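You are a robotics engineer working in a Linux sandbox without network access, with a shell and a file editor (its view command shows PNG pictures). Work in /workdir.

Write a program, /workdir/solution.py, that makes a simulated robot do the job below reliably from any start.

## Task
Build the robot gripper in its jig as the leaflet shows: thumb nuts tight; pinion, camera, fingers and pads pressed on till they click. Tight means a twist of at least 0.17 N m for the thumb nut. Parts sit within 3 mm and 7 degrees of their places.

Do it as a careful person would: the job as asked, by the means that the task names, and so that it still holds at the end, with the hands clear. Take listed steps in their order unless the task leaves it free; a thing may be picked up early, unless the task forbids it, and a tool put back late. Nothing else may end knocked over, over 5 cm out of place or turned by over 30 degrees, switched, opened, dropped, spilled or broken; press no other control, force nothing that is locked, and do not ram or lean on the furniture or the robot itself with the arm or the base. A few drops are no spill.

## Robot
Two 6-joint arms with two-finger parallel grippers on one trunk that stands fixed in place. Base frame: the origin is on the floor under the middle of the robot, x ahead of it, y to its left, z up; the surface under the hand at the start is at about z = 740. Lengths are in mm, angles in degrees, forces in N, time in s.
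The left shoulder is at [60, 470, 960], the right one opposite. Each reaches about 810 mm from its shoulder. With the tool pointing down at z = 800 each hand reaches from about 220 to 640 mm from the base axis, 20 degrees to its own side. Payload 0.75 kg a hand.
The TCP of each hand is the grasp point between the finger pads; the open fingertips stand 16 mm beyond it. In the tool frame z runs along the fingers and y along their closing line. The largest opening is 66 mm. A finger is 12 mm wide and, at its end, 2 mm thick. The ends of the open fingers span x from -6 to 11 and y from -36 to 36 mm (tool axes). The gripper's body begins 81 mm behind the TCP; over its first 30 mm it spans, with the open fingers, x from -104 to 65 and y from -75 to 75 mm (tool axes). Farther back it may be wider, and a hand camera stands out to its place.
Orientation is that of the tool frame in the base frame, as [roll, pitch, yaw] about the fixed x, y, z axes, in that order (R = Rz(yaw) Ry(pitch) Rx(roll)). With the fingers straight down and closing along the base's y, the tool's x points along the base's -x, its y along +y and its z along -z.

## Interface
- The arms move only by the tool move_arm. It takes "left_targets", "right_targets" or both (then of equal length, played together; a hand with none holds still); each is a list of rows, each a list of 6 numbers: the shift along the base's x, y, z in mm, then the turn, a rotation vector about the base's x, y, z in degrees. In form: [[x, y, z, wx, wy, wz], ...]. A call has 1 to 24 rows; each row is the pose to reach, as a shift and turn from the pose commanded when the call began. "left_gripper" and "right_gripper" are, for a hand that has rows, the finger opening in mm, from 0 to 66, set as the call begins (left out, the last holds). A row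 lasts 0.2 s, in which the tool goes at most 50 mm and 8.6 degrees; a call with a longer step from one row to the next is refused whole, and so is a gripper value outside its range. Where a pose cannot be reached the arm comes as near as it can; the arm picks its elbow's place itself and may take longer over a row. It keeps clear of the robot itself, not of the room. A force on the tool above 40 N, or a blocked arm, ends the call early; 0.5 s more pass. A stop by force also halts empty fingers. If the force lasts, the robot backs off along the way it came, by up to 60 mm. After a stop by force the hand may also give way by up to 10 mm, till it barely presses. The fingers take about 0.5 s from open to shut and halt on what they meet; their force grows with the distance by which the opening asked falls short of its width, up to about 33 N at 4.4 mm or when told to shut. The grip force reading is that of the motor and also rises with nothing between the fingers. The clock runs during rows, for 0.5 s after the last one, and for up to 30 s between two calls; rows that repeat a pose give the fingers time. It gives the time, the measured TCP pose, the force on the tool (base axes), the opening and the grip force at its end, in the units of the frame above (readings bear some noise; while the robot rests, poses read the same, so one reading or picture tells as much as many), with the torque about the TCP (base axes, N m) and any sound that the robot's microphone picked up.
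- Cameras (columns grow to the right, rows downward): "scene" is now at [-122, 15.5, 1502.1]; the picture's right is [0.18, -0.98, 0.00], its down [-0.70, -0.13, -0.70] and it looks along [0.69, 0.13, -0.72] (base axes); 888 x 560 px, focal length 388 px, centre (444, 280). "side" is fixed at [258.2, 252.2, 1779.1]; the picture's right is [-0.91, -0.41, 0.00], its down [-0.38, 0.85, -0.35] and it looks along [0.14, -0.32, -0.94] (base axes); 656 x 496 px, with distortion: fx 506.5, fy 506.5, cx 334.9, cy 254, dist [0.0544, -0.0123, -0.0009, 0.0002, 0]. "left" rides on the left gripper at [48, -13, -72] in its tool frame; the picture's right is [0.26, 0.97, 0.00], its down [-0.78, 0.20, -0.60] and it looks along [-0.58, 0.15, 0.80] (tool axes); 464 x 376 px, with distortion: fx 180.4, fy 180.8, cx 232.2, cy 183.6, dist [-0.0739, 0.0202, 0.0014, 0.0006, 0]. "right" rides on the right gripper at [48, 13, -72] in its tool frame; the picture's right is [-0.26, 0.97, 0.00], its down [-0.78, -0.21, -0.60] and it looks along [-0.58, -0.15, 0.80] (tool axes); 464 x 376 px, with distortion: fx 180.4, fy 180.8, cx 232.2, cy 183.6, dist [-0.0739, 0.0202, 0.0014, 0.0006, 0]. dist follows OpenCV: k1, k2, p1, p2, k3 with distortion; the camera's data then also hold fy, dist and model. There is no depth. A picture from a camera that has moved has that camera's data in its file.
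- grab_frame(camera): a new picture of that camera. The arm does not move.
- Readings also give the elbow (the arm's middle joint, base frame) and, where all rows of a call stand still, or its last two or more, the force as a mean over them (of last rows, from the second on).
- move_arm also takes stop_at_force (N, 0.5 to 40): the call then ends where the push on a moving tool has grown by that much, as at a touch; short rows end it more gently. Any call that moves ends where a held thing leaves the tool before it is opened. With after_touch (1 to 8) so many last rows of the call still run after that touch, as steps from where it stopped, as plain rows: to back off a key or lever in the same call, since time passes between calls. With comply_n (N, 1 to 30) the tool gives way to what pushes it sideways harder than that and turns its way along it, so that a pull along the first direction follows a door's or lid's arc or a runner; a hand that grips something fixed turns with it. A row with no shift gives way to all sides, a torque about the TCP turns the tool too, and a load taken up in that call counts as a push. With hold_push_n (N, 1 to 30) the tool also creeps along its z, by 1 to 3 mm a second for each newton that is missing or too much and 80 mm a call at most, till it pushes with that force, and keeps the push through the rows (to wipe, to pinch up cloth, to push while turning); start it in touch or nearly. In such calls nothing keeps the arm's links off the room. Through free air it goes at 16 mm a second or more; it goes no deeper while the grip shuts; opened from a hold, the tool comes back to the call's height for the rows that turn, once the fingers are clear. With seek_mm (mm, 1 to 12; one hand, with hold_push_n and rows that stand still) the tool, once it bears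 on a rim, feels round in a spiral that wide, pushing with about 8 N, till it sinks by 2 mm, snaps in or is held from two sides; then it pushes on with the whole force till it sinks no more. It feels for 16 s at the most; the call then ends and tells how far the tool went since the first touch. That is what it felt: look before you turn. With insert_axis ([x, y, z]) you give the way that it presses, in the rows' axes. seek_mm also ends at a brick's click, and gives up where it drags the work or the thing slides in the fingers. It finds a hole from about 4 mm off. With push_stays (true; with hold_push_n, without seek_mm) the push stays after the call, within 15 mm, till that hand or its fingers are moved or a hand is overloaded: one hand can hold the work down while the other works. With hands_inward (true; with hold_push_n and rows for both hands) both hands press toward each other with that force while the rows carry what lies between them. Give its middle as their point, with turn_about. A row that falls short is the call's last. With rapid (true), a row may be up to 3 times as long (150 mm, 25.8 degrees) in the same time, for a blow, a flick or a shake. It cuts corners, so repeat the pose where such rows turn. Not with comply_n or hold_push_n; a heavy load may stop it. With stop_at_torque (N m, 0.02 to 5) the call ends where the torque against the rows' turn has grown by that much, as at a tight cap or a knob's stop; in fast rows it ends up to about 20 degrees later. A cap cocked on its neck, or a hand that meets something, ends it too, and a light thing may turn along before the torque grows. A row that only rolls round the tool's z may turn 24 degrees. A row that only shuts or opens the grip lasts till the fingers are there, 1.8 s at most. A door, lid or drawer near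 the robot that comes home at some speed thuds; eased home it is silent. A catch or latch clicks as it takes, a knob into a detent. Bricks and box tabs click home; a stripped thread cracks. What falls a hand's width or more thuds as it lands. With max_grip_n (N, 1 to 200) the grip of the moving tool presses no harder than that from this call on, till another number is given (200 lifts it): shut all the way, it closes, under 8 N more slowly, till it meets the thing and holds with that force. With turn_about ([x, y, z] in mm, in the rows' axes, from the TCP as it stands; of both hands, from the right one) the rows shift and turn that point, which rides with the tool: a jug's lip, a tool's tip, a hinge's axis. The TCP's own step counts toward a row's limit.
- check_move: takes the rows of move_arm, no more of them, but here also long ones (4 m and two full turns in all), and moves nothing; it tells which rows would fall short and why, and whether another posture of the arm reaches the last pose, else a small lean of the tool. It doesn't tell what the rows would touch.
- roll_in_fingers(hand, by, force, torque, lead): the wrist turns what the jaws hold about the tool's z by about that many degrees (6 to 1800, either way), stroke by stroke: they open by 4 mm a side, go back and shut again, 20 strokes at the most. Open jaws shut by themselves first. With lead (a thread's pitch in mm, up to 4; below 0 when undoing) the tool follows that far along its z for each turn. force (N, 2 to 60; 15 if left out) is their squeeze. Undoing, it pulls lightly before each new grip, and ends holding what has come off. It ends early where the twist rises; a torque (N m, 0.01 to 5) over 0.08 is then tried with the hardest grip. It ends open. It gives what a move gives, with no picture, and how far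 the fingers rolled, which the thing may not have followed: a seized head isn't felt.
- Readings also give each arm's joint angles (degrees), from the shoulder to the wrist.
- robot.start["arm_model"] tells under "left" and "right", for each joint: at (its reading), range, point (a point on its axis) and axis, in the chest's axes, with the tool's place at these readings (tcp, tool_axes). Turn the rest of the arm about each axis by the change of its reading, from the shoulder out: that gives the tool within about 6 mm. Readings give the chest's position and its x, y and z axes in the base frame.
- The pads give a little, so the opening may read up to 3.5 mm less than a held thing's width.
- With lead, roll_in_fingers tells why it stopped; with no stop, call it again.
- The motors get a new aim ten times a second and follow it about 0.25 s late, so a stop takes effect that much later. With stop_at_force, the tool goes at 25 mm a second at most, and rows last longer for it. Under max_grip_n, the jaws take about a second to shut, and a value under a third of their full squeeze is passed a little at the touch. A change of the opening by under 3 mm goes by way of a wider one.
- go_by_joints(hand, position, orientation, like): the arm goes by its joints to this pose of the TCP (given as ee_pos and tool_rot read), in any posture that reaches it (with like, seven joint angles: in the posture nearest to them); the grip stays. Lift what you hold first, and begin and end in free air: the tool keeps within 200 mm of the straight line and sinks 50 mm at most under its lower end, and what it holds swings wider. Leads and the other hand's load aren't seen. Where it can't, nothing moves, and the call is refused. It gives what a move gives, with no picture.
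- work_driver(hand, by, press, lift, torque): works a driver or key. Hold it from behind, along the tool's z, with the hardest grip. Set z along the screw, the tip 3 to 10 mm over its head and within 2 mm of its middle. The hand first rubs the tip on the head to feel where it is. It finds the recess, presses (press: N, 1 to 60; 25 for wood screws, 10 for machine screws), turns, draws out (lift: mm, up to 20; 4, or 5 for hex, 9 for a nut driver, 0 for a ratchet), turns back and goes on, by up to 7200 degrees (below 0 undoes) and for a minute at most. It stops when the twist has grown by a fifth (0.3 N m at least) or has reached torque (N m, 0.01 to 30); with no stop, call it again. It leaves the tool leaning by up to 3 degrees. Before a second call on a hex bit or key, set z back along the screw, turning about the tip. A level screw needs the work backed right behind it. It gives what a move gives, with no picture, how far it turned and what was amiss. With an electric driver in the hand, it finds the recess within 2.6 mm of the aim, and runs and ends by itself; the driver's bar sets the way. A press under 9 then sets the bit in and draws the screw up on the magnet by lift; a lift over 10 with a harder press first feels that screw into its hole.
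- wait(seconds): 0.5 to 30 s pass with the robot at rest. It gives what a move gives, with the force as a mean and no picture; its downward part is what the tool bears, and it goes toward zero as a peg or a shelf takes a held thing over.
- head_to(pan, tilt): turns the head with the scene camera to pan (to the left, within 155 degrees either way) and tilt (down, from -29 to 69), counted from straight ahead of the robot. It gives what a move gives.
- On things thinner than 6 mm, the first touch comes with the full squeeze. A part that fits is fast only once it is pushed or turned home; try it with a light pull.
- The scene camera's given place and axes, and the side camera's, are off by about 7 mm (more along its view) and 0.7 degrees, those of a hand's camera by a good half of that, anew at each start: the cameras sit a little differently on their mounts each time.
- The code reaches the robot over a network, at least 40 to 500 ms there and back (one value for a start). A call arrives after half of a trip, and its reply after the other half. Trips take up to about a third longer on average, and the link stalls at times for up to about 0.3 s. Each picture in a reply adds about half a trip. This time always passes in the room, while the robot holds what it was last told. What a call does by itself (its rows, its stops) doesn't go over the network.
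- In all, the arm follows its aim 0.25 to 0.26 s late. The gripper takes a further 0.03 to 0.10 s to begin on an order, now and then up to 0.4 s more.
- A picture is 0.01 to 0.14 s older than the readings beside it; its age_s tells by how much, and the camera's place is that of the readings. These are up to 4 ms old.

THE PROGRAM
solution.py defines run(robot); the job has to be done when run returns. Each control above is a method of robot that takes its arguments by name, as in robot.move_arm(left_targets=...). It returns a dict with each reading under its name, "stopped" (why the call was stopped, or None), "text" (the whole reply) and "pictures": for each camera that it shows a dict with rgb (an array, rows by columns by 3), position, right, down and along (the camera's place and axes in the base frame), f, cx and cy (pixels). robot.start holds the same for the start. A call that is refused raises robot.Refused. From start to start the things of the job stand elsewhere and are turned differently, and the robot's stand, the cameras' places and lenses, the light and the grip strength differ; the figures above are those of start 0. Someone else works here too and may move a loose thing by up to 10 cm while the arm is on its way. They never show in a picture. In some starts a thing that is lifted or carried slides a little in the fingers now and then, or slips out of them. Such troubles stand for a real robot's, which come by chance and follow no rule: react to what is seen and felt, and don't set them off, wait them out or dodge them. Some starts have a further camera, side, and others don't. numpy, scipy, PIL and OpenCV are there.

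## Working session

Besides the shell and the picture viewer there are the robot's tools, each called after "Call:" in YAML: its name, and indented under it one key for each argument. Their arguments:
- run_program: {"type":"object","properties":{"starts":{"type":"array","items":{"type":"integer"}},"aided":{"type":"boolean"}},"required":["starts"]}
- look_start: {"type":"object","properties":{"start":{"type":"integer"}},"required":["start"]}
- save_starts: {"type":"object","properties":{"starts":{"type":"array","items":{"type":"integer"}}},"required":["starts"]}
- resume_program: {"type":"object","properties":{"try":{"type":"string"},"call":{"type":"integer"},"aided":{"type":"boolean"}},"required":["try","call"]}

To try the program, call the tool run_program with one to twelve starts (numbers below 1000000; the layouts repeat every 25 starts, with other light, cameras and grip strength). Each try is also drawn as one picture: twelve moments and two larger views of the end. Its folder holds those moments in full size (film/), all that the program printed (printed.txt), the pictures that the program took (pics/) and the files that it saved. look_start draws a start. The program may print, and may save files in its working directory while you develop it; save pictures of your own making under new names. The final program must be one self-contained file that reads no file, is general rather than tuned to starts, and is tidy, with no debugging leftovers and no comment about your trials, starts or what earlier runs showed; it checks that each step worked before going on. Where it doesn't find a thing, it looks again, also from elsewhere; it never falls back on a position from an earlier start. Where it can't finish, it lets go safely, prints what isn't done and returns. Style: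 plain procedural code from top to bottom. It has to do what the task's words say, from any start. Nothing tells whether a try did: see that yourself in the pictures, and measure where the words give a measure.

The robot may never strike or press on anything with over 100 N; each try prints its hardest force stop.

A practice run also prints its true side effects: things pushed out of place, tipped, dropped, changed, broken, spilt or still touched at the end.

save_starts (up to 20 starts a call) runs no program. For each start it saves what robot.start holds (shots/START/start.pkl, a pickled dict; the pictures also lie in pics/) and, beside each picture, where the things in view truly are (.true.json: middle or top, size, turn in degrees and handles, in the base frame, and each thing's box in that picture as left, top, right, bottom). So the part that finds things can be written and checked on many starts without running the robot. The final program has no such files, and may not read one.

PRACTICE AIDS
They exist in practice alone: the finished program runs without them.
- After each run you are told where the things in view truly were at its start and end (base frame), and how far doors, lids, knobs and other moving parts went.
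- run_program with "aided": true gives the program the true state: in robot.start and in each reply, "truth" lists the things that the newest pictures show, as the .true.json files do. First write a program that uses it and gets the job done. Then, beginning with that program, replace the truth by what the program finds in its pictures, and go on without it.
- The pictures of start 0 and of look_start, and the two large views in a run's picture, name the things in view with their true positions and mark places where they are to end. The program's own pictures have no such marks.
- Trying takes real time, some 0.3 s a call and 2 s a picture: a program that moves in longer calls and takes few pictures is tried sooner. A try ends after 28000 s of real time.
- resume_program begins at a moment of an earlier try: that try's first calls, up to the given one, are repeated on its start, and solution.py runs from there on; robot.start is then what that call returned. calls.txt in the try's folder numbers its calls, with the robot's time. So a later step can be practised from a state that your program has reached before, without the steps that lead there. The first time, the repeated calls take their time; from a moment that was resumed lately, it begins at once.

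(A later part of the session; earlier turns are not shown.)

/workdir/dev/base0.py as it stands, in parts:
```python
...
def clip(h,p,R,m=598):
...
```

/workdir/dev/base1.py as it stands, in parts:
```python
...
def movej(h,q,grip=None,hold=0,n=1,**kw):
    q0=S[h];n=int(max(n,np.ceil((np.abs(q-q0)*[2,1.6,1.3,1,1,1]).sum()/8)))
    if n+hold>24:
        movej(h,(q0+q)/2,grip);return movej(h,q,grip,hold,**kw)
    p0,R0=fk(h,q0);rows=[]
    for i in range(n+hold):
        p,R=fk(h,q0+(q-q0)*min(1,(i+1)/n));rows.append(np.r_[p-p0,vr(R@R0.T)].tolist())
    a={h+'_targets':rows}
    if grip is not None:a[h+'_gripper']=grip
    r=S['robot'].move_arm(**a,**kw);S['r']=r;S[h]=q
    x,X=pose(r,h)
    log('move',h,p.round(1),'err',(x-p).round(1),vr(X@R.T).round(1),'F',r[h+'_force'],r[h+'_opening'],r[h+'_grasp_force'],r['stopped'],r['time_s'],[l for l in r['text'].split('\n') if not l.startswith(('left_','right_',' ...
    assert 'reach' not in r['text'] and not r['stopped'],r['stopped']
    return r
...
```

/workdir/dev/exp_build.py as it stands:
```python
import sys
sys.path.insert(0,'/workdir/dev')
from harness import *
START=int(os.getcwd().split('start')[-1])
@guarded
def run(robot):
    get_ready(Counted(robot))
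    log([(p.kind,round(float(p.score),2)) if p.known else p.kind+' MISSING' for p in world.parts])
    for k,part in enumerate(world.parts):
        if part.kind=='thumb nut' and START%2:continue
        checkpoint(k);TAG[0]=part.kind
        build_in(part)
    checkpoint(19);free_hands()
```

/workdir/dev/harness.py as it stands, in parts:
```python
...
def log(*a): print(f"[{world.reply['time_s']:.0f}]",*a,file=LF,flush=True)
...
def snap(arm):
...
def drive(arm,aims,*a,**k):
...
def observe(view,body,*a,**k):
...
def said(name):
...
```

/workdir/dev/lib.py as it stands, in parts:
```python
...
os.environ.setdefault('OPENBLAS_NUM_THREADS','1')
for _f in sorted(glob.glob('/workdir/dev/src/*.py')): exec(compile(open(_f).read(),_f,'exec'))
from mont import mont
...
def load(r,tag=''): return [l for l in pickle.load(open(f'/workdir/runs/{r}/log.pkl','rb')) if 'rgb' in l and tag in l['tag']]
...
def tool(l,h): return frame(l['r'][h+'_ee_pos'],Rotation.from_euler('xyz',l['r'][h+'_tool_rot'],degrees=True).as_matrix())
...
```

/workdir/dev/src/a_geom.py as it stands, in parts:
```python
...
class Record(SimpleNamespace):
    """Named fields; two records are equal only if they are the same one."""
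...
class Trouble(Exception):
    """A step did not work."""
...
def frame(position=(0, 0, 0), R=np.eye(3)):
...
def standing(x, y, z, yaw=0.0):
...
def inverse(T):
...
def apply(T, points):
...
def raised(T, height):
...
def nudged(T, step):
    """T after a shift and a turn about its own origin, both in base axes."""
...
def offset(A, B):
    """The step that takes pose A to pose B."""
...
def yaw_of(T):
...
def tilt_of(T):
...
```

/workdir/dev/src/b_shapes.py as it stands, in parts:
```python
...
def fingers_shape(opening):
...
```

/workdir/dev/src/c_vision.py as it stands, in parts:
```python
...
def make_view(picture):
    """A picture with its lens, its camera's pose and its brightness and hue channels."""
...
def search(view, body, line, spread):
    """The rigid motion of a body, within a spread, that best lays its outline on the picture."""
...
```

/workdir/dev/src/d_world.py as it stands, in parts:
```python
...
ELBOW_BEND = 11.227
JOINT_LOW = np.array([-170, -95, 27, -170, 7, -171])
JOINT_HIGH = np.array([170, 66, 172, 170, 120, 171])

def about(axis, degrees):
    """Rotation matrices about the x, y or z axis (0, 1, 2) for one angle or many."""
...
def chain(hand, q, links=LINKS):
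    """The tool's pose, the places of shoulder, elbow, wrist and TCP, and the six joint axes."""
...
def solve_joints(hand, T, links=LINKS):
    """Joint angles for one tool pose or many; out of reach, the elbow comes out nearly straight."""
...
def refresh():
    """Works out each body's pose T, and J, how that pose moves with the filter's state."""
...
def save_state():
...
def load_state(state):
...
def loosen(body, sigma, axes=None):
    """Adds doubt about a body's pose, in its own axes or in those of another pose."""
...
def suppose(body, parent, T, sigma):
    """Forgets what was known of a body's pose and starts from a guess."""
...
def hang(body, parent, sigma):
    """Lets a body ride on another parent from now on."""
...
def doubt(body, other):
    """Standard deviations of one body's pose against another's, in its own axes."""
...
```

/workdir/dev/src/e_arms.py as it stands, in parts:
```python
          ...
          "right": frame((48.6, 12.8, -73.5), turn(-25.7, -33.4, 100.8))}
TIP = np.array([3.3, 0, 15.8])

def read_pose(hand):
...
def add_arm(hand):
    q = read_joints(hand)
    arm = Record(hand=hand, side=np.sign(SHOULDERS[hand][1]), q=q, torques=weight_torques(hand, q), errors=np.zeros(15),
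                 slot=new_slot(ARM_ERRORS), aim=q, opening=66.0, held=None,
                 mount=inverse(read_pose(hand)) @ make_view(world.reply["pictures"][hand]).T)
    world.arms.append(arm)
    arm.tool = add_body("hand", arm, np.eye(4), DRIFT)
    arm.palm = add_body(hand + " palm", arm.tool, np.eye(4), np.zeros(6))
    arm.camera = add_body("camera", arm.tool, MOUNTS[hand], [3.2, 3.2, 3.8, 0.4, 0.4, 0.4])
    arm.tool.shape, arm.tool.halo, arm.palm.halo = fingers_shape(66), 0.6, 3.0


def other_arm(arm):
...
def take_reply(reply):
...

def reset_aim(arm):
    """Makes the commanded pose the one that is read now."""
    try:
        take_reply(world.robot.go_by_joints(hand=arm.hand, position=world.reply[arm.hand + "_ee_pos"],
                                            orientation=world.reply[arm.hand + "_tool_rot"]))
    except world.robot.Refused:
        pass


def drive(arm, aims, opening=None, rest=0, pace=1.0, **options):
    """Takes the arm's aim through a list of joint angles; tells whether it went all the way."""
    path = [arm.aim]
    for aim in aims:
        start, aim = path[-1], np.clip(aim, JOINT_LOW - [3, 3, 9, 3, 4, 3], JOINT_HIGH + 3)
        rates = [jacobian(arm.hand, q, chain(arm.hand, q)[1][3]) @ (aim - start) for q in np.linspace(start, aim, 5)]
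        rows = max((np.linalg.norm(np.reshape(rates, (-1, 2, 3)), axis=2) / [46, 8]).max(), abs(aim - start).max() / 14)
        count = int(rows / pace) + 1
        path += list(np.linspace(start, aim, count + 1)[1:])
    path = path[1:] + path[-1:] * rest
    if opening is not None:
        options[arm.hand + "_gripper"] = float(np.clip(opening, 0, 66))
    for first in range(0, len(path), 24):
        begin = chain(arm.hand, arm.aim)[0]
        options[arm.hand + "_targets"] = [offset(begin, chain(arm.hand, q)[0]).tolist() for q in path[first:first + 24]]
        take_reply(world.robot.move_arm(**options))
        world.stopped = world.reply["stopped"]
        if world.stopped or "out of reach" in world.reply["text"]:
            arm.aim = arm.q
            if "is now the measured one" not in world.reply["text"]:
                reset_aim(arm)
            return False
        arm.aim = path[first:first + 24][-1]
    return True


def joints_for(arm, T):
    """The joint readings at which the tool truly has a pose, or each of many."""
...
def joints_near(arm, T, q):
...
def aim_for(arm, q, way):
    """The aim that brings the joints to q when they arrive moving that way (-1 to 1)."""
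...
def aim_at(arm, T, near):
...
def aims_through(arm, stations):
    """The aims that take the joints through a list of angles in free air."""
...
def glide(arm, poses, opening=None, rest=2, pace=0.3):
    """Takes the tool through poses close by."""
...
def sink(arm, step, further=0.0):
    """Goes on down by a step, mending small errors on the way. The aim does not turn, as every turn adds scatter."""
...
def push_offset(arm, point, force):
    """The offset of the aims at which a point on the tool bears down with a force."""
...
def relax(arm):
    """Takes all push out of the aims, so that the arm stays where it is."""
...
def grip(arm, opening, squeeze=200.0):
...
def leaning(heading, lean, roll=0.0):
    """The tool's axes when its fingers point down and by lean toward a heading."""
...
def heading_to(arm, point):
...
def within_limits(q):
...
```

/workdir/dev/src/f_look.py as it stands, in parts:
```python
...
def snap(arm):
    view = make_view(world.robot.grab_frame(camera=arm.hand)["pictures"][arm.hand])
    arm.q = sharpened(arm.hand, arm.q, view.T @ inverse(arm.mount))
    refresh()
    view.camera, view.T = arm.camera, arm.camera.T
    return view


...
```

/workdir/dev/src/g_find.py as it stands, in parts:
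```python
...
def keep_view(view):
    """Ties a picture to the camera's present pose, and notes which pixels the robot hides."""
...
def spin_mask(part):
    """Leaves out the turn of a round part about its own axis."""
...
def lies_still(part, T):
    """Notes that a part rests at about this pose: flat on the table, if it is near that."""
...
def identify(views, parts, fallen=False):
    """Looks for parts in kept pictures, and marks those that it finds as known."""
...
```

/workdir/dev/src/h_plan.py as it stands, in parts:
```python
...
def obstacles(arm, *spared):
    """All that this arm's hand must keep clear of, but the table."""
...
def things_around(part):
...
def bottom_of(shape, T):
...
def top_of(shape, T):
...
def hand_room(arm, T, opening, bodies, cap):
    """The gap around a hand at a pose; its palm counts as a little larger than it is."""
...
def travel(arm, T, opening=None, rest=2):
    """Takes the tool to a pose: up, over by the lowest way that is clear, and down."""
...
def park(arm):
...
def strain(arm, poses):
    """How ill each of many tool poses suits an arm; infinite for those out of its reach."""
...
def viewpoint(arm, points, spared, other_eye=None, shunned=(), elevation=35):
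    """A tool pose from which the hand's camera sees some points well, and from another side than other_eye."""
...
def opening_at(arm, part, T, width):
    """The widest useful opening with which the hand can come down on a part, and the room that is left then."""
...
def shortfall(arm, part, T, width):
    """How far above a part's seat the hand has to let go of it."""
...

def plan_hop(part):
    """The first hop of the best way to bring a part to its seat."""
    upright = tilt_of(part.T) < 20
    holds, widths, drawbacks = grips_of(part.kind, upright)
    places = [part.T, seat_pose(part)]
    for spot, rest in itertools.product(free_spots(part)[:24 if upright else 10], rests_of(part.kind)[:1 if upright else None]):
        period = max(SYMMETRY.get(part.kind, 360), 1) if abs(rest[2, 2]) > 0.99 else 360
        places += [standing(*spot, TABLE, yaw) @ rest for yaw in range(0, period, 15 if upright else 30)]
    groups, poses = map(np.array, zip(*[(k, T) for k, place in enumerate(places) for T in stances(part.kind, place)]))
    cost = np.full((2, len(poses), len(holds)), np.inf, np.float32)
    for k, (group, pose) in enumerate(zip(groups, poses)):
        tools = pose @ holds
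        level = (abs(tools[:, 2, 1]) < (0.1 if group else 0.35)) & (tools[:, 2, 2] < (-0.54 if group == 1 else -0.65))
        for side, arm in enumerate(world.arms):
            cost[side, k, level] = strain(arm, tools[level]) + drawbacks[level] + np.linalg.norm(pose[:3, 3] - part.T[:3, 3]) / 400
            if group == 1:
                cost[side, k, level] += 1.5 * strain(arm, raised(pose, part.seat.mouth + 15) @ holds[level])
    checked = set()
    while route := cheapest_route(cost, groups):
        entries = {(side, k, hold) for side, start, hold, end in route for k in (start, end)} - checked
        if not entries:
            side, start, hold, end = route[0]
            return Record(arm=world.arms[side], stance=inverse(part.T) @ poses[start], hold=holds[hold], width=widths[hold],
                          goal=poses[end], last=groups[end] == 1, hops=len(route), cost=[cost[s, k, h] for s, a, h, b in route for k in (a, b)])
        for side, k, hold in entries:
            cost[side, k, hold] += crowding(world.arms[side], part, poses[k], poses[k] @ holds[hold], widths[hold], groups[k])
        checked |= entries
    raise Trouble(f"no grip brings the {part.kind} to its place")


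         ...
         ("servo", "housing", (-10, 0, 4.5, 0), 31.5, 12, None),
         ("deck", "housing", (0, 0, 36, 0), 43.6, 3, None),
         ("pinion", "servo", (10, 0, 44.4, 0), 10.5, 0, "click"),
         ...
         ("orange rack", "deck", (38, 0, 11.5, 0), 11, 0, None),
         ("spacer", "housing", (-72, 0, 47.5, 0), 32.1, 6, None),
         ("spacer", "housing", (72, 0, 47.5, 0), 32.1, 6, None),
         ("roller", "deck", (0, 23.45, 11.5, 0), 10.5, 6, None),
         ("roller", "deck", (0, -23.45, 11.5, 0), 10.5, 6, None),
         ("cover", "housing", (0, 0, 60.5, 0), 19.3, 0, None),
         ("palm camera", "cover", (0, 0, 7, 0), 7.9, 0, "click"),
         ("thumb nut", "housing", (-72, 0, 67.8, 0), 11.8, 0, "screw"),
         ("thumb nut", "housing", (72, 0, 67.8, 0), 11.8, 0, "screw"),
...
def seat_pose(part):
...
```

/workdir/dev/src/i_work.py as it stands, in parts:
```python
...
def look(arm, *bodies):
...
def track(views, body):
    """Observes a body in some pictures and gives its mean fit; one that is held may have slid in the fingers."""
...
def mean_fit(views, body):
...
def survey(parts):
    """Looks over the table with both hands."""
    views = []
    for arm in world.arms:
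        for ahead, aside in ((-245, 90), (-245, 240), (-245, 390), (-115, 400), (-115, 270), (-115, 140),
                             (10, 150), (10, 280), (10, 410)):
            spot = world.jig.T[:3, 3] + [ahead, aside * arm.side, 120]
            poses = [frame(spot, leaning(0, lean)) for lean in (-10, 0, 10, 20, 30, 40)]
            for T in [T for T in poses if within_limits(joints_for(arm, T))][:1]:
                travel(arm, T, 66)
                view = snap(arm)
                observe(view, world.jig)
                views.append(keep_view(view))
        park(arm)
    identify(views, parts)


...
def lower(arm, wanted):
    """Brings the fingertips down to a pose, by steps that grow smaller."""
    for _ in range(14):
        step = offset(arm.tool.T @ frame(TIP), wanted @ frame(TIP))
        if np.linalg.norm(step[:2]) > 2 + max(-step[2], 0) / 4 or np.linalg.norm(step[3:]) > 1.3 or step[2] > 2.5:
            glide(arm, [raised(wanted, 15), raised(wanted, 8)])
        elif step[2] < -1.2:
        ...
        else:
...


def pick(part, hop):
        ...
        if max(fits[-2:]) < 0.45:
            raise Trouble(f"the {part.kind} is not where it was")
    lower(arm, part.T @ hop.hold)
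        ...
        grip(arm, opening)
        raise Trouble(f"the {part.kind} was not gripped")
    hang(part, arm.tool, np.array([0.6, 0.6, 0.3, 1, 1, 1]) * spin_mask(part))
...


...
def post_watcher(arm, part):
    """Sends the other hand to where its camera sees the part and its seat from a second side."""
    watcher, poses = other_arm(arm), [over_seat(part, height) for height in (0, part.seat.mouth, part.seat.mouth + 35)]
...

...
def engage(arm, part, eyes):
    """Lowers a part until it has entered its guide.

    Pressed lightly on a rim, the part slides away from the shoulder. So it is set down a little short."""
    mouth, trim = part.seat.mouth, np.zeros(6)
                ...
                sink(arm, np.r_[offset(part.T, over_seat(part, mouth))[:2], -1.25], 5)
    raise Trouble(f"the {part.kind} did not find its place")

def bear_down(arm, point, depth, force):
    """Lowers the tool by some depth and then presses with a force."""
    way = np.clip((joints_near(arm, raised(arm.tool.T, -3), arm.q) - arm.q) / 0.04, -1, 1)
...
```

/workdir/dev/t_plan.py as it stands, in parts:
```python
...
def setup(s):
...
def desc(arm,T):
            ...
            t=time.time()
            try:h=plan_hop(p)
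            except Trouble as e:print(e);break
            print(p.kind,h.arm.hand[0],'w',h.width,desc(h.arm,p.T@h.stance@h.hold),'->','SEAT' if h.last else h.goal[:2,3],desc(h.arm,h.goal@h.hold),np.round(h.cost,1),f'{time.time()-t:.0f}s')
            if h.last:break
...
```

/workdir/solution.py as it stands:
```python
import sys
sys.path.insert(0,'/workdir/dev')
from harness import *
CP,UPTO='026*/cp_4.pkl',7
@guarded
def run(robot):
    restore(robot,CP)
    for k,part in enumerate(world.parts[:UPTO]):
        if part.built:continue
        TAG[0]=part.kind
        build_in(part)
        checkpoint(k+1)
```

```bash
cd /workdir/dev; cat > ed.py <<'E'
import glob,re
def path(k):return glob.glob(f'/workdir/dev/src/{k}*.py')[0]
def rep(a,b,n=1):
    F=[f for f in sorted(glob.glob('/workdir/dev/src/*.py')) if a in open(f).read()];c=sum(open(f).read().count(a) for f in F)
    if not c or (n and c!=n):print('REP FAILED',c,repr(a[:90]));return
    for f in F:s=open(f).read();open(f,'w').write(s.replace(a,b))
def fn(text,name=None):
    """replace (or delete, with text='') the top-level function of that name"""
    name=name or re.search(r'def (\w+)',text).group(1)
    for f in glob.glob('/workdir/dev/src/*.py'):
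        s=open(f).read();m=re.search(r'^(@[^\n]*\n)?def '+name+r'\(.*?(?=^\S|\Z)',s,re.S|re.M)
        if m:open(f,'w').write(s[:m.start()]+(text.strip('\n')+'\n\n\n' if text else '')+s[m.end():]);return
    print('FN FAILED',name)
E
sed -i '/^def survey(/,$d' src/i_work.py
cat >> src/i_work.py <<'E'
def survey(parts, fallen=False):
    """Looks over the table with both hands."""
    views = []
    for arm in world.arms:
        park(other_arm(arm))
        for ahead, aside in ((-245, 90), (-245, 240), (-245, 390), (-115, 400), (-115, 270), (-115, 140),
                             (10, 150), (10, 280), (10, 410)):
            spot = world.jig.T[:3, 3] + [ahead, aside * arm.side, 120] + fallen * RANDOM.uniform([-40, -40, 10], 50)
            poses = [frame(spot, leaning(0, lean)) for lean in (-10, 0, 10, 20, 30, 40)]
            for T in [T for T in poses if within_limits(joints_for(arm, T)) and hand_room(arm, T, 66, obstacles(arm), 20) >= 20][:1]:
                travel(arm, T, 66)
                view = snap(arm)
                observe(view, world.jig)
                views.append(keep_view(view))
    identify(views, parts, fallen)


def close_views(points, spared, elevations):
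    """Pictures of some points from several sides, by a hand that can see them."""
    views = []
    for arm in sorted(world.arms, key=lambda arm: -arm.side * points[0, 1]):
        park(other_arm(arm))
        for elevation in elevations:
            T = viewpoint(arm, points, spared, views[-1].T[:3, 3] if views else None, elevation=elevation)
            if T is not None:
                travel(arm, T, 66)
                views.append(keep_view(snap(arm)))
        if views:
            break
    return views


def locate(part, fallen):
    """Looks for a part where it was last known to be, and then all over the table."""
    for wide in (not part.known, True, True):
        if wide:
            log('  SURVEY')
            survey([other for other in world.parts if other is part or not other.known], True)
        if part.known:
            points = apply(part.T, part.shape.corners[::3])
            identify(close_views(points, [part], (60, 42)), [part], fallen or wide)
        if part.known:
            log('PART', part.kind, round(part.score, 2), part.T[:3, 3], round(yaw_of(part.T)), round(tilt_of(part.T)), said(part.kind))
            return
    raise Trouble(f"the {part.kind} is nowhere to be seen")


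# ---------------------------------------------------------------- taking and setting down

def lower(arm, wanted):
    """Brings the fingertips down to a pose, by steps that grow smaller."""
    trim = np.zeros(6)
    for attempt in range(20):
        step, slack = offset(arm.tool.T @ frame(TIP), wanted @ frame(TIP)), 1 + attempt / 25
        if np.linalg.norm(step[:2]) > 1.7 * slack + max(-step[2], 0) / 4 or np.linalg.norm(step[3:]) > 1.3 * slack or step[2] > 2.5:
            glide(arm, [nudged(raised(wanted, height), trim) for height in (15, 8)])
            trim += offset(arm.tool.T, raised(wanted, 8)) / 3
        elif step[2] < -1.2 * slack:
            sink(arm, step[:3] * [1, 1, 0.5] - 0.7 * UP)
        else:
            log('  lowered', attempt, step)
            return
    raise Trouble(f"the {arm.hand} hand did not get to its place")


def take(part, hop):
    """Grips a part where it is."""
    arm = hop.arm
    opening = opening_at(arm, part, part.T @ hop.hold, hop.width)[0]
    above = top_of(part.shape, part.T) - bottom_of(fingers_shape(opening), part.T @ hop.hold)
    travel(arm, raised(part.T @ hop.hold, above + 25), opening)
    fits = look(arm, part)
    for height in [above + 8] + [8] * int(above > 14):
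        glide(arm, [raised(part.T @ hop.hold, height)])
        fits += look(arm, part)
        if max(fits[-2:]) < 0.45 or fits[-1] < 0.3:
            raise Trouble(f"the {part.kind} is not where it was")
    lower(arm, part.T @ hop.hold)
    grip(arm, 0)
    if abs(arm.opening - hop.width + 1.2) > 2.8:
        log('  opening', arm.opening, hop.width)
        grip(arm, opening)
        raise Trouble(f"the {part.kind} was not gripped")
    arm.held, arm.width, arm.taken_at = part, hop.width, part.T
    hang(part, arm.tool, np.array([0.6, 0.6, 0.3, 1, 1, 1]) * spin_mask(part))
    part.local[1, 3] -= (part.local @ hop.hold)[1, 3]


def pick(part, hop):
    lies_still(part, hop.start)
    park(other_arm(hop.arm))
    take(part, hop)
    glide(hop.arm, [raised(hop.arm.tool.T, 20)])
    if look(hop.arm, part)[0] < 0.4:
        raise Trouble(f"the {part.kind} does not sit well in the hand")
    log('  in hand', offset(part.T, hop.arm.tool.T @ inverse(hop.hold)), hop.arm.opening)


def let_go(arm, spare):
    part, width = arm.held, arm.opening + 1
    relax(arm)
    hang(part, world.table, np.array([0.7, 0.7, 0.7, 1.5, 1.5, 1.5]) * spin_mask(part))
    arm.held = None
    grip(arm, width + spare)
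    glide(arm, [raised(arm.tool.T, top_of(part.shape, part.T) - bottom_of(arm.tool.shape, arm.tool.T) + 15)])


def put_down(arm, goal):
    part = arm.held
    travel(arm, raised(goal, 25) @ inverse(part.local))
    look(arm, part)
    glide(arm, [raised(goal, 6) @ inverse(part.local)])
    sink(arm, min(goal[2, 3] - part.T[2, 3] - 3, -1.2) * UP)
    let_go(arm, opening_at(arm, part, arm.tool.T, arm.width)[0] - arm.width)
    lies_still(part, part.T)
    if look(arm, part)[0] < 0.45:
        raise Trouble(f"the {part.kind} did not stay where it was put")
    log('  left at', offset(part.T, goal))


# ---------------------------------------------------------------- fitting a part

def post_watcher(arm, part):
    """Sends the other hand to where its camera sees the part and its seat from a second side."""
    watcher, poses = other_arm(arm), [over_seat(part, height) for height in (0, part.seat.mouth, part.seat.mouth + 35)]
    shunned = [Record(shape=body.shape, T=T @ inverse(part.local), halo=0.6) for T in poses for body in (arm.tool, arm.palm)]
    low = part.shape.probes[part.shape.probes[:, 2] < 13]
    T = viewpoint(watcher, apply(raised(poses[1], 4), low[::len(low) // 20 + 1]), [part, arm.tool, arm.palm],
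                  apply(poses[1] @ inverse(part.local), arm.camera.local[:3, 3]), shunned)
    if T is not None:
        travel(watcher, T, 66)
    return [watcher, arm] if T is not None else [arm]


def over_seat(part, height):
    return seat_pose(part) @ frame(height * UP)


def height_of(part):
    return (inverse(seat_pose(part)) @ part.T)[2, 3]


def rack_under(part):
    """The rack on which a part rides, if any."""
    while part is not world.housing and not part.kind.endswith("rack"):
        part = part.seat.base
    return None if part is world.housing else part


def watch(eyes, part):
    """Pictures of a part and of what it goes on, which has some play."""
    views, base = [snap(arm) for arm in eyes][::-1], part.seat.base
    loosen(world.housing, [0.15, 0.15, 0, 0, 0, 0.07])
    if base is not world.housing:
        loosen(base, [0.25, 0.25, 0.05, 0.05, 0.05, 0.15])
    if rack_under(base):
        loosen(rack_under(base), [1.2, 0.2, 0, 0.3, 0.1, 0])
    for body in dict.fromkeys([world.housing, base]):
        mean_fit(views, body)
    return views


def radial(arm, step):
    return np.r_[about(2, -arm.q[0]) @ step[:3], step[3:]]


def engage(arm, part, eyes):
    """Lowers a part until it has entered its guide.

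    Pressed lightly on a rim, the part slides away from the shoulder. So it is set down a little short."""
    mouth, trim = part.seat.mouth, np.zeros(6)
    for attempt in range(12):
        short = np.r_[about(2, heading_to(arm, part.T[:3, 3])) @ [-0.6, 0, 0], 0, 0, 0]
        glide(arm, [nudged(over_seat(part, mouth + height), short + trim) @ inverse(part.local) for height in (19, 11)])
        trim += offset(part.T, nudged(over_seat(part, mouth + 11), short)) / (attempt + 3)
        loosen(part, [0.3, 0.1, 0.3, 0.3, 1.2, 0.3], arm.tool.T @ frame(TIP))
        for stair in range(6):
            step = offset(part.T, nudged(over_seat(part, mouth), short))
            if step[2] > -3 and stair:
                break
            sink(arm, np.r_[step[:2], min(step[2] / 2, -1.2)])
            if stair == 0:
                track(watch(eyes, part), part)
        log('  over', stair, radial(arm, -step + short), 'doubt', doubt(part, part.seat.base)[:3])
        if np.linalg.norm(step[:2]) > 1.4 or np.linalg.norm(step[3:]) > max(1.5, 45 / part.shape.radius):
            continue
        sink(arm, np.r_[step[:2], min(step[2], 0)], 5)
        for sweep in range(3):
            log('  land', radial(arm, -offset(part.T, over_seat(part, mouth))))
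            if height_of(part) < mouth - 3:
                return
            if sweep < 2:
                sink(arm, np.r_[offset(part.T, over_seat(part, mouth))[:2], -1.25], 5)
        if part.seat.fixing == "screw":
            return
    raise Trouble(f"the {part.kind} did not find its place")


def bear_down(arm, point, depth, force):
    """Lowers the tool by some depth and then presses with a force."""
    way = np.clip((joints_near(arm, raised(arm.tool.T, -3), arm.q) - arm.q) / 0.04, -1, 1)
    aim = aim_for(arm, joints_near(arm, raised(arm.tool.T, -depth), arm.q), way)
    drive(arm, [aim, aim + push_offset(arm, point, force)][int(depth == 0):], rest=2, pace=0.12)


def press_home(arm, part):
    """Pushes a part down its guide as far as the hand can follow, or until it clicks."""
    short = min(shortfall(arm, part, seat_pose(part) @ inverse(part.local), arm.width), part.seat.drop)
    sink(arm, min(short - height_of(part) - 1.5, -1.2) * UP)
    for force in (0.5, 2, 4) + (6.5, 9, 12) * (part.seat.fixing == "click"):
        log('  before', force, radial(arm, -offset(part.T, seat_pose(part))), short, world.reply[arm.hand + '_force'])
        if clicked() if part.seat.fixing == "click" else height_of(part) < short + 1.2:
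            break
        bear_down(arm, part.T[:3, 3], max(height_of(part) - short, 0) * (force < 3), force)


def clicked():
    return "snap" in world.heard or "click" in world.heard


def rack_error(part):
    """How far a part has to go along its rack's run to be in its place."""
    rack = rack_under(part)
    if rack is None:
        return 0.0
    place = seat_pose(rack) @ (np.eye(4) if part is rack else inverse(rack.T) @ seat_pose(part))
    return (place - part.T)[:3, 3] @ place[:3, 0]


def slide_home(arm, part):
    for _ in range(10):
        error = rack_error(part)
        if abs(error) < 0.9:
            break
        log('  slide', round(error, 2))
        shift = np.copysign(np.clip(abs(error), 1.2, 2.5), error) * seat_pose(rack_under(part))[:3, 0]
        drive(arm, [aim_at(arm, nudged(chain(arm.hand, arm.aim)[0], np.r_[shift, 0, 0, 0]), arm.aim)], rest=1)


def is_seated(part, views):
    """Whether the pictures show a part in its seat rather than stuck above it."""
    hang(part, part.seat.base, np.zeros(6))
    before, tried, slides = save_state(), [], part is rack_under(part)
    for height in np.arange(0, part.seat.mouth + 2, 4):
        suppose(part, part.seat.base, over_seat(part, height), np.array([0.8 + 2 * slides, 0.8, 1.6, 2, 2, 1.5]) * spin_mask(part))
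        tried.append((mean_fit(views, part), height_of(part), part.T))
        load_state(before)
    best, height, T = max(tried, key=lambda item: item[0])
    suppose(part, part.seat.base, seat_pose(part), np.array([0.6 + 2 * slides, 0.6, 0.5, 0.4, 0.4, 1.2]) * spin_mask(part))
    fit = mean_fit(views, part)
    log('SEATED', part.kind, round(fit, 2), offset(np.eye(4), inverse(seat_pose(part)) @ part.T), 'free', round(best, 2), offset(np.eye(4), inverse(seat_pose(part)) @ T), said(part.kind))
    if max(fit, best) > 0.35 and (fit > best - 0.12 or height < 2):
        return True
    lies_still(part, T)
    return False


def fit(part, hop):
    arm = hop.arm
    travel(arm, over_seat(part, part.seat.mouth + 28) @ inverse(part.local))
    eyes = post_watcher(arm, part)
    track(watch(eyes, part), part)
    engage(arm, part, eyes)
    if part.seat.fixing == "screw":
        screw_home(arm, part, eyes)
        eyes = [arm]
    else:
        press_home(arm, part)
    for _ in range(4):
        if rack_under(part):
            relax(arm)
            loosen(part, [0.7, 0.7, 0.7, 1.5, 1.5, 1])
            track(watch(eyes, part), part)
            slide_home(arm, part)
        let_go(arm, 6)
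        if not is_seated(part, watch(eyes, part)) and not (part.seat.fixing == "click" and clicked()):
            raise Trouble(f"the {part.kind} is not in its seat")
        if abs(rack_error(part)) < 1.8:
            break
        take(part, hop)
    part.built = True


# ---------------------------------------------------------------- screwing

def stroke_of(arm, axis, hold):
    """The joint angles along the widest clockwise arc through which an arm can turn a hold about an upright axis."""
    arcs, bodies = [[]], [body for body in obstacles(arm) if np.linalg.norm(body.T[:2, 3] - axis[:2]) > 5]
    for yaw in range(360, -360, -10):
        T = standing(*axis, yaw) @ hold
        q = joints_for(arm, T)
        free = strain(arm, T) < 4 and hand_room(arm, T, 38, bodies, 2) >= 2
        if not free or (arcs[-1] and abs(q - arcs[-1][-1]).max() > 40):
            arcs.append([])
        if free:
            arcs[-1].append(q)
    return max(arcs, key=len)[:19]


def twist(arm, stations, squeeze):
    """Turns what the jaws hold through a stroke; gives the twist that it bears at the end, in N m."""
    grip(arm, 0, squeeze)
    drive(arm, aims_through(arm, stations), rest=3)
    along = arm.tool.T[:3, 2]
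    log('  twist', squeeze, len(stations), 'op', arm.opening, world.reply[arm.hand + "_grasp_force"], 'lag', arm.q - stations[-1], round(along @ world.reply[arm.hand + "_ft_torque"] / along[2], 3), world.reply[arm.hand + "_ft_torque"], world.reply[arm.hand + "_force"])
    return along @ world.reply[arm.hand + "_ft_torque"] / along[2]


def screw_home(arm, part, eyes):
    for force in (0.5, 2):
        bear_down(arm, part.T[:3, 3], 0, force)
        log('  nut at', radial(arm, -offset(part.T, seat_pose(part))))
    track(watch(eyes, part), part)
    log('  nut seen', radial(arm, -offset(part.T, seat_pose(part))), said('nut'))
    park(other_arm(arm))
    axis = frame(part.T[:3, 3])
    first = [joints_near(arm, axis @ standing(0, 0, -2, -yaw) @ inverse(axis) @ arm.tool.T, arm.q) for yaw in range(10, 130, 10)]
    twist(arm, list(itertools.takewhile(within_limits, first)), 14)
    relax(arm)
    arm.held, squeeze = None, 10
    suppose(part, part.seat.base, over_seat(part, height_of(part)), [0.4, 0.4, 1, 1, 1, 0])
    R = leaning(0, 45, 0 if arm.tool.T[2, 0] * leaning(0, 45)[2, 0] > 0 else 180)
    hold = frame(17 * UP - R @ [2, 0, 7], R)
    for count in range(60):
        grip(arm, 38)
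        stations = stroke_of(arm, part.T[:3, 3], hold)
        go(arm, stations[::-1])
        if count % 3 == 0:
            loosen(part, [0.1, 0.1, 1.5, 0.3, 0.3, 0])
            log('  nut', count, look(arm, world.housing, part), offset(seat_pose(part), part.T), said('nut'))
        borne = twist(arm, stations[1:], squeeze)
        relax(arm)
        if borne > 0.3:
            arm.held = part
            hang(part, arm.tool, np.zeros(6))
            return
        if borne > 0.13:
            squeeze += 4
    raise Trouble("the thumb nut did not get tight")


# ---------------------------------------------------------------- the job

def free_hands():
    """After a mishap: puts back what a hand holds, and takes both hands up and away."""
    for arm in sorted(world.arms, key=lambda arm: arm.held is not None):
        try:
            if arm.held:
                put_down(arm, arm.taken_at)
        except Trouble:
            if arm.held:
                let_go(arm, 8)
        park(arm)


def build_in(part):
    world.heard, mishaps, located = "", 0, False
    while not part.built:
        try:
            if not located:
                locate(part, mishaps > 0)
            located, hop = True, plan_hop(part, 0.8 * mishaps)
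            log(' hop', hop.arm.hand, hop.width, 'lean', round(np.arccos(-hop.hold[2, 2]) / DEG), hop.last, joints_for(hop.arm, hop.start @ hop.hold).round(), joints_for(hop.arm, hop.goal @ hop.hold).round())
            pick(part, hop)
            if hop.last:
                fit(part, hop)
            else:
                put_down(hop.arm, hop.goal)
        except Trouble as trouble:
            log('TROUBLE', trouble)
            mishaps, located = mishaps + 1, False
            free_hands()
            if mishaps > 3:
                raise


E
cat > /tmp/e.py <<'E'
from ed import *
rep('JOINT_LOW = np.array([-170, -95, 27, -170, 7, -171])','JOINT_LOW = np.array([-170, -95, 27, -168, 7, -169])')
rep('JOINT_HIGH = np.array([170, 66, 172, 170, 120, 171])','JOINT_HIGH = np.array([170, 66, 172, 168, 120, 169])')
rep('aim=q, opening=66.0, held=None,','aim=q, aim_lost=True, opening=66.0, held=None,')
fn('''
def reset_aim(arm):
    """Makes the commanded pose the one that is read now."""
    q = solve_joints(arm.hand, read_pose(arm.hand)).clip(JOINT_LOW - MARGINS, JOINT_HIGH + 3)
    T = chain(arm.hand, q)[0]
    try:
        take_reply(world.robot.go_by_joints(
            hand=arm.hand, position=T[:3, 3].tolist(), like=np.insert(q * JOINT_SIGNS[arm.hand], 2, 0).tolist(),
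            orientation=Rotation.from_matrix(T[:3, :3]).as_euler("xyz", degrees=True).tolist()))
        arm.aim, arm.aim_lost = q, bool(world.reply["stopped"])
    except world.robot.Refused:
        log('  RESET REFUSED')
        arm.aim_lost = True


def check_loads():
    for arm in world.arms:
        if arm.held and (arm.opening < arm.width - 4.2 or "left the tool" in world.reply["text"]):
            hang(arm.held, world.table, np.zeros(6))
            part, arm.held = arm.held, None
            raise Trouble(f"the {part.kind} slipped out")
''')
rep('TIP = np.array','MARGINS = np.array([3, 3, 9, 3, 4, 3])\nTIP = np.array')
rep('JOINT_LOW - [3, 3, 9, 3, 4, 3]','JOINT_LOW - MARGINS')
rep('''    path = [arm.aim]
''','''    if arm.aim_lost:
        reset_aim(arm)
    path = [arm.aim]
''')
rep('''        if world.stopped or "out of reach" in world.reply["text"]:
            arm.aim = arm.q
            if "is now the measured one" not in world.reply["text"]:
                reset_aim(arm)
            return False
        arm.aim = path[first:first + 24][-1]
''','''        short = bool(world.stopped) or "out of reach" in world.reply["text"]
        arm.aim, arm.aim_lost = arm.q if short else path[first:first + 24][-1], short or arm.aim_lost
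        check_loads()
        if short:
            return False
''')
rep('''    view = make_view(world.robot.grab_frame(camera=arm.hand)["pictures"][arm.hand])
''','''    reply = world.robot.grab_frame(camera=arm.hand)
    view = make_view(reply["pictures"][arm.hand])
    world.heard += reply["text"]
''')
rep('        reset_aim(arm)\n        look','        look')
rep('''def plan_hop(part):
    """The first hop of the best way to bring a part to its seat."""''','''def plan_hop(part, whim):
    """The first hop of the best way to bring a part to its seat; some whim leads to other ways than before."""''')
rep('''    places = [part.T, seat_pose(part)]
''','''    drawbacks = drawbacks + whim * RANDOM.random(len(holds))
    places = [part.T, seat_pose(part)]
''')
rep('''    checked = set()
''','''            if group == 1 and part.seat.fixing == "screw":
                turned = pose @ standing(0, 0, 0, -80) @ holds[level]
                wraps = abs(joints_for(arm, turned) - joints_for(arm, tools[level])).max(1, initial=0) > 170
                cost[side, k, level] += np.where(wraps, np.inf, strain(arm, turned))
    checked = set()
''')
rep('''            return Record(arm=world.arms[side], stance=inverse(part.T) @ poses[start], hold=holds[hold], width=widths[hold],
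                          goal=poses[end], last=groups[end] == 1, hops=len(route), cost=[cost[s, k, h] for s, a, h, b in route for k in (a, b)])
''','''            spin = inverse(poses[end]) @ places[groups[end]]
            return Record(arm=world.arms[side], start=poses[start] @ spin, hold=inverse(spin) @ holds[hold], width=widths[hold],
                          goal=places[groups[end]], last=groups[end] == 1)
''')
rep('"housing", (0, 0, 36, 0), 43.6','"housing", (0, 0, 36.6, 0), 43')
rep('(-72, 0, 47.5, 0), 32.1','(-72, 0, 48.2, 0), 31.4')
rep('(72, 0, 47.5, 0), 32.1','(72, 0, 48.2, 0), 31.4')
rep('(0, 0, 60.5, 0), 19.3','(0, 0, 61.2, 0), 18.4')
rep('67.8, 0), 11.8','68.5, 0), 11.1',2)
E
python - < /tmp/e.py
sed -i 's/plan_hop(p)/plan_hop(p,0)/; s/p.T@h.stance@h.hold/h.start@h.hold/; s/np.round(h.cost,1),//' t_plan.py
cat >> t_plan.py <<'E'

        if p.kind=='thumb nut':
            for lean in (35,45,55):
              for roll in (0,180):
                R=leaning(0,lean,roll);print('   strokes',lean,roll,[len(stroke_of(a,p.T[:3,3],frame(17*UP-R@[2,0,7],R))) for a in world.arms])
E
python t_plan.py 2 | grep -E "nut|strokes|rack|pad|cover"; grep -n "said" harness.py; cat exp_build.py | tail -5
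```

```text
blue rack r w 10 h159 l32 q[44, 86, 13, 80, 20] -> SEAT h-0 l32 q[58, 46, -29, 58, -118] 0s
orange rack r w 10 h118 l16 q[23, 123, 28, 36, 72] -> SEAT h90 l16 q[55, 47, 14, 70, 118] 0s
cover l w 6 h-19 l20 q[59, 53, 1, 48, -2] -> [420.  80.] h-15 l20 q[41, 89, 21, 36, -52] 0s
cover r w 58 h75 l28 q[59, 56, 16, 39, 148] -> SEAT h90 l28 q[56, 49, 27, 62, 112] 0s
thumb nut r w 24 h60 l44 q[40, 102, 82, 31, -119] -> SEAT h80 l44 q[56, 51, 42, 46, -67] 0s
   strokes 35 0 [8, 8]
   strokes 35 180 [4, 4]
   strokes 45 0 [10, 7]
   strokes 45 180 [5, 5]
   strokes 55 0 [4, 3]
   strokes 55 180 [4, 1]
   strokes 35 0 [0, 18]
   strokes 35 180 [0, 9]
   strokes 45 0 [0, 7]
   strokes 45 180 [0, 7]
   strokes 55 0 [0, 7]
   strokes 55 180 [0, 8]
blue pad r w 16 h-24 l36 q[50, 77, -48, 39, -94] -> SEAT h-0 l36 q[51, 50, -32, 59, -117] 0s
orange pad r w 16 h-8 l20 q[39, 94, -17, 30, -140] -> SEAT h-0 l20 q[46, 54, -15, 65, -133] 0s
58:def said(name):
60:lib.said=said
    for k,part in enumerate(world.parts):
        if part.kind=='thumb nut' and START%2:continue
        checkpoint(k);TAG[0]=part.kind
        build_in(part)
    checkpoint(19);free_hands()
```

```bash
cd /workdir/dev; cat > t_stroke.py <<'E'
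from t_plan import *
import json
for s in (0,2,5,9,13,18):
    setup(s);print('start',s,world.jig.T[:3,3],round(yaw_of(world.jig.T)))
    for p in world.parts[:15]:p.local=seat_pose(p);p.known=p.built=True;refresh()
    for p in world.parts[13:15]:
      for a in world.arms:
        out=[]
        for lean in range(0,56,5):
            R=leaning(0,lean,0);hold=frame(17*UP-R@[2,0,7],R);h=heading_to(a,p.T[:3,3])
            Q=joints_for(a,np.array([standing(*p.T[:3,3],h+y)@hold for y in range(-180,180,5)]))
            ok=(Q[:,1]<62)&(Q[:,2]>40)
            if ok.any():out.append(f'{lean}:{ok.sum()*5}/q5={Q[ok,4].min():.0f}')
        print('  ',a.hand,round(np.linalg.norm(p.T[:2,3]-SHOULDERS[a.hand][:2])),*out)
E
python t_stroke.py; python - <<'E'
import pickle,numpy as np
L=pickle.load(open('/workdir/dev/layouts.pkl','rb'));print(L.keys())
E
```

```text
start 0 [555.89 -59.61 739.94] -89
   left 674 30:55/q5=47 35:75/q5=36 40:85/q5=27 45:95/q5=18 50:95/q5=9 55:95/q5=0
   right 691 35:45/q5=41 40:65/q5=31 45:75/q5=21 50:85/q5=12 55:85/q5=4
   left 780
   right 601 10:105/q5=68 15:135/q5=58 20:145/q5=49 25:145/q5=40 30:155/q5=32 35:155/q5=23 40:155/q5=14 45:155/q5=6 50:155/q5=3 55:145/q5=11
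start 2 [548.75 -67.17 740.03] -90
   left 675 30:45/q5=47 35:75/q5=37 40:85/q5=27 45:95/q5=18 50:95/q5=9 55:95/q5=1
   right 682 30:35/q5=49 35:65/q5=38 40:75/q5=29 45:85/q5=19 50:95/q5=10 55:95/q5=2
   left 781
   right 590 5:115/q5=76 10:145/q5=65 15:155/q5=56 20:165/q5=47 25:165/q5=38 30:165/q5=30 35:165/q5=21 40:165/q5=13 45:165/q5=4 50:155/q5=4 55:155/q5=12
start 5 [555.55  44.61 740.01] -89
   left 607 10:85/q5=70 15:115/q5=60 20:135/q5=50 25:145/q5=41 30:145/q5=33 35:145/q5=24 40:145/q5=15 45:145/q5=7 50:145/q5=2 55:145/q5=10
   right 767
   left 703 40:45/q5=34 45:65/q5=24 50:75/q5=15 55:75/q5=6
   right 666 25:35/q5=55 30:65/q5=44 35:85/q5=35 40:95/q5=25 45:105/q5=16 50:105/q5=8 55:105/q5=1
start 9 [551.47 -68.26 740.  ] -90
   left 678 30:45/q5=48 35:65/q5=37 40:85/q5=28 45:95/q5=18 50:95/q5=10 55:95/q5=1
   right 683 30:25/q5=49 35:65/q5=39 40:75/q5=29 45:85/q5=20 50:85/q5=11 55:95/q5=2
   left 784
   right 592 5:95/q5=76 10:145/q5=66 15:155/q5=57 20:155/q5=48 25:165/q5=39 30:165/q5=30 35:165/q5=22 40:165/q5=13 45:165/q5=5 50:155/q5=4 55:155/q5=12
start 13 [556.24  30.22 740.05] -90
   left 618 15:85/q5=63 20:115/q5=53 25:125/q5=43 30:135/q5=34 35:135/q5=26 40:135/q5=17 45:145/q5=8 50:135/q5=0 55:135/q5=9
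   right 758
   left 713 40:25/q5=37 45:55/q5=27 50:55/q5=17 55:65/q5=8
   right 655 25:65/q5=52 30:85/q5=42 35:95/q5=32 40:105/q5=23 45:115/q5=14 50:115/q5=6 55:115/q5=3
start 18 [555.76  34.55 740.07] -90
   left 614 10:35/q5=72 15:95/q5=62 20:115/q5=52 25:135/q5=43 30:135/q5=34 35:145/q5=25 40:145/q5=16 45:145/q5=8 50:145/q5=1 55:135/q5=9
   right 760
   left 710 40:35/q5=36 45:55/q5=26 50:65/q5=16 55:65/q5=7
   right 658 25:55/q5=53 30:85/q5=42 35:95/q5=33 40:105/q5=24 45:105/q5=15 50:105/q5=6 55:105/q5=2
dict_keys(['servo motor', 'motor controller', 'battery pack', 'guide deck', 'slotted cover', 'orange rack bar', 'steel roller', 'cover spacer', 'blue rack bar', 'brass pinion', 'thumb nut', 'palm camera', 'orange finger'])
```

```bash
cd /workdir/dev; cat > /tmp/e.py <<'E'
from ed import *
fn('''
def widest_stroke(part):
    """The arm that can turn a nut farthest in one go, and its tool poses about the nut, in clockwise order."""
    strokes, axis = [], frame(part.T[:3, 3])
    for lean, arm in itertools.product(range(20, 50, 5), world.arms):
        poses, heading = [], heading_to(arm, axis[:3, 3])
        for swing in range(75, -76, -5):
            R = leaning(heading + swing, lean)
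            T = frame(17 * UP - R @ [2, 0, 7], R)
            q = joints_for(arm, axis @ T)
            easy = within_limits(q) and q[1] < 63 and q[2] > 38 and q[4] > 20
            poses = poses + [T] if easy and hand_room(arm, axis @ T, 38, things_around(part), 2) >= 2 else []
            strokes.append((len(poses) - lean / 6, arm, poses))
    return max(strokes, key=lambda stroke: stroke[0])[1:]
''','stroke_of')
fn('''
def start_thread(arm, part, eyes):
    for force in (0.5, 2):
        bear_down(arm, part.T[:3, 3], 0, force)
        log('  nut at', radial(arm, -offset(part.T, seat_pose(part))))
    track(watch(eyes, part), part)
    log('  nut seen', radial(arm, -offset(part.T, seat_pose(part))), said('nut'))
    park(other_arm(arm))
    axis = frame(part.T[:3, 3])
    first = [joints_near(arm, axis @ standing(0, 0, -2, -yaw) @ inverse(axis) @ arm.tool.T, arm.q) for yaw in range(8, 130, 8)]
    twist(arm, list(itertools.takewhile(lambda q: within_limits(q) and q[2] > 34, first)), 14)
    log('  nut started', offset(seat_pose(part), part.T))


def tighten(part):
    arm, stroke = widest_stroke(part)
    park(other_arm(arm))
    travel(arm, raised(frame(part.T[:3, 3]) @ stroke[0], 30), 38)
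    log('  nut', look(arm, world.housing, part), offset(seat_pose(part), part.T), said('nut'))
    lower(arm, frame(part.T[:3, 3]) @ stroke[0])
    squeeze = 10
    for count in range(70):
        stations = [joints_for(arm, frame(part.T[:3, 3]) @ T) for T in stroke]
        borne = twist(arm, stations[1:], squeeze)
        relax(arm)
        grip(arm, 38)
        if borne > 0.3 or squeeze > 30:
            glide(arm, [raised(arm.tool.T, 30)])
            return
        if borne > 0.13:
            squeeze += 4
        go(arm, stations[-2::-1])
        if count % 3 == 0:
            loosen(part, [0.1, 0.1, 1.5, 0.3, 0.3, 0])
            log('  nut', count, look(arm, world.housing, part), offset(seat_pose(part), part.T), said('nut'))
    raise Trouble("the thumb nut did not get tight")
''','screw_home')
rep('''        screw_home(arm, part, eyes)
        eyes = [arm]
    else:
        press_home(arm, part)
''','''        start_thread(arm, part, eyes)
        let_go(arm, 12)
        suppose(part, part.seat.base, over_seat(part, height_of(part)), [0.4, 0.4, 1.5, 1, 1, 0])
        tighten(part)
        part.built = True
        return
    press_home(arm, part)
''')
rep('standing(0, 0, 0, -80) @ holds','standing(0, 0, 0, -60) @ holds')
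E
python - < /tmp/e.py
python - <<'E'
s=open('t_plan.py').read();s=s[:s.index("            for lean in (35")]+"            a,P=widest_stroke(p);print('   strokes',a.hand,len(P),desc(a,frame(p.T[:3,3])@P[0]),desc(a,frame(p.T[:3,3])@P[-1]))\n"
open('t_plan.py','w').write(s)
E
python t_plan.py 2 13| grep -E "nut|strokes|Err"; python -m pyflakes --version; cat src/*.py > /tmp/all.py; python -m py_compile /tmp/all.py; cp exp_build.py ../solution.py
```

```text
thumb nut r w 24 h70 l36 q[42, 93, 55, 37, -100] -> SEAT h70 l36 q[56, 48, 24, 47, -43] 0s
   strokes left 17 h-4 l40 q[59, 44, 37, 54, -64] h-84 l40 q[59, 44, -37, 54, 64]
   strokes right 31 h109 l20 q[55, 45, 20, 77, -86] h-41 l20 q[55, 45, -20, 77, 86]
thumb nut r w 24 h69 l8 q[56, 56, 6, 62, 135] -> [420.   0.] h20 l8 q[57, 54, -5, 63, -144] 0s
thumb nut l w 24 h0 l16 q[56, 56, 16, 60, -64] -> SEAT h-10 l16 q[52, 49, 8, 65, -32] 0s
   strokes left 27 h28 l30 q[59, 42, 30, 73, -81] h-102 l30 q[59, 42, -30, 73, 81]
thumb nut r w 24 h1 l28 q[55, 62, -25, 43, 53] -> SEAT h70 l28 q[54, 48, 19, 55, -41] 0s
   strokes right 21 h91 l35 q[61, 39, 33, 65, -69] h-9 l35 q[61, 39, -33, 65, 69]
python3.13: No module named pyflakes
```

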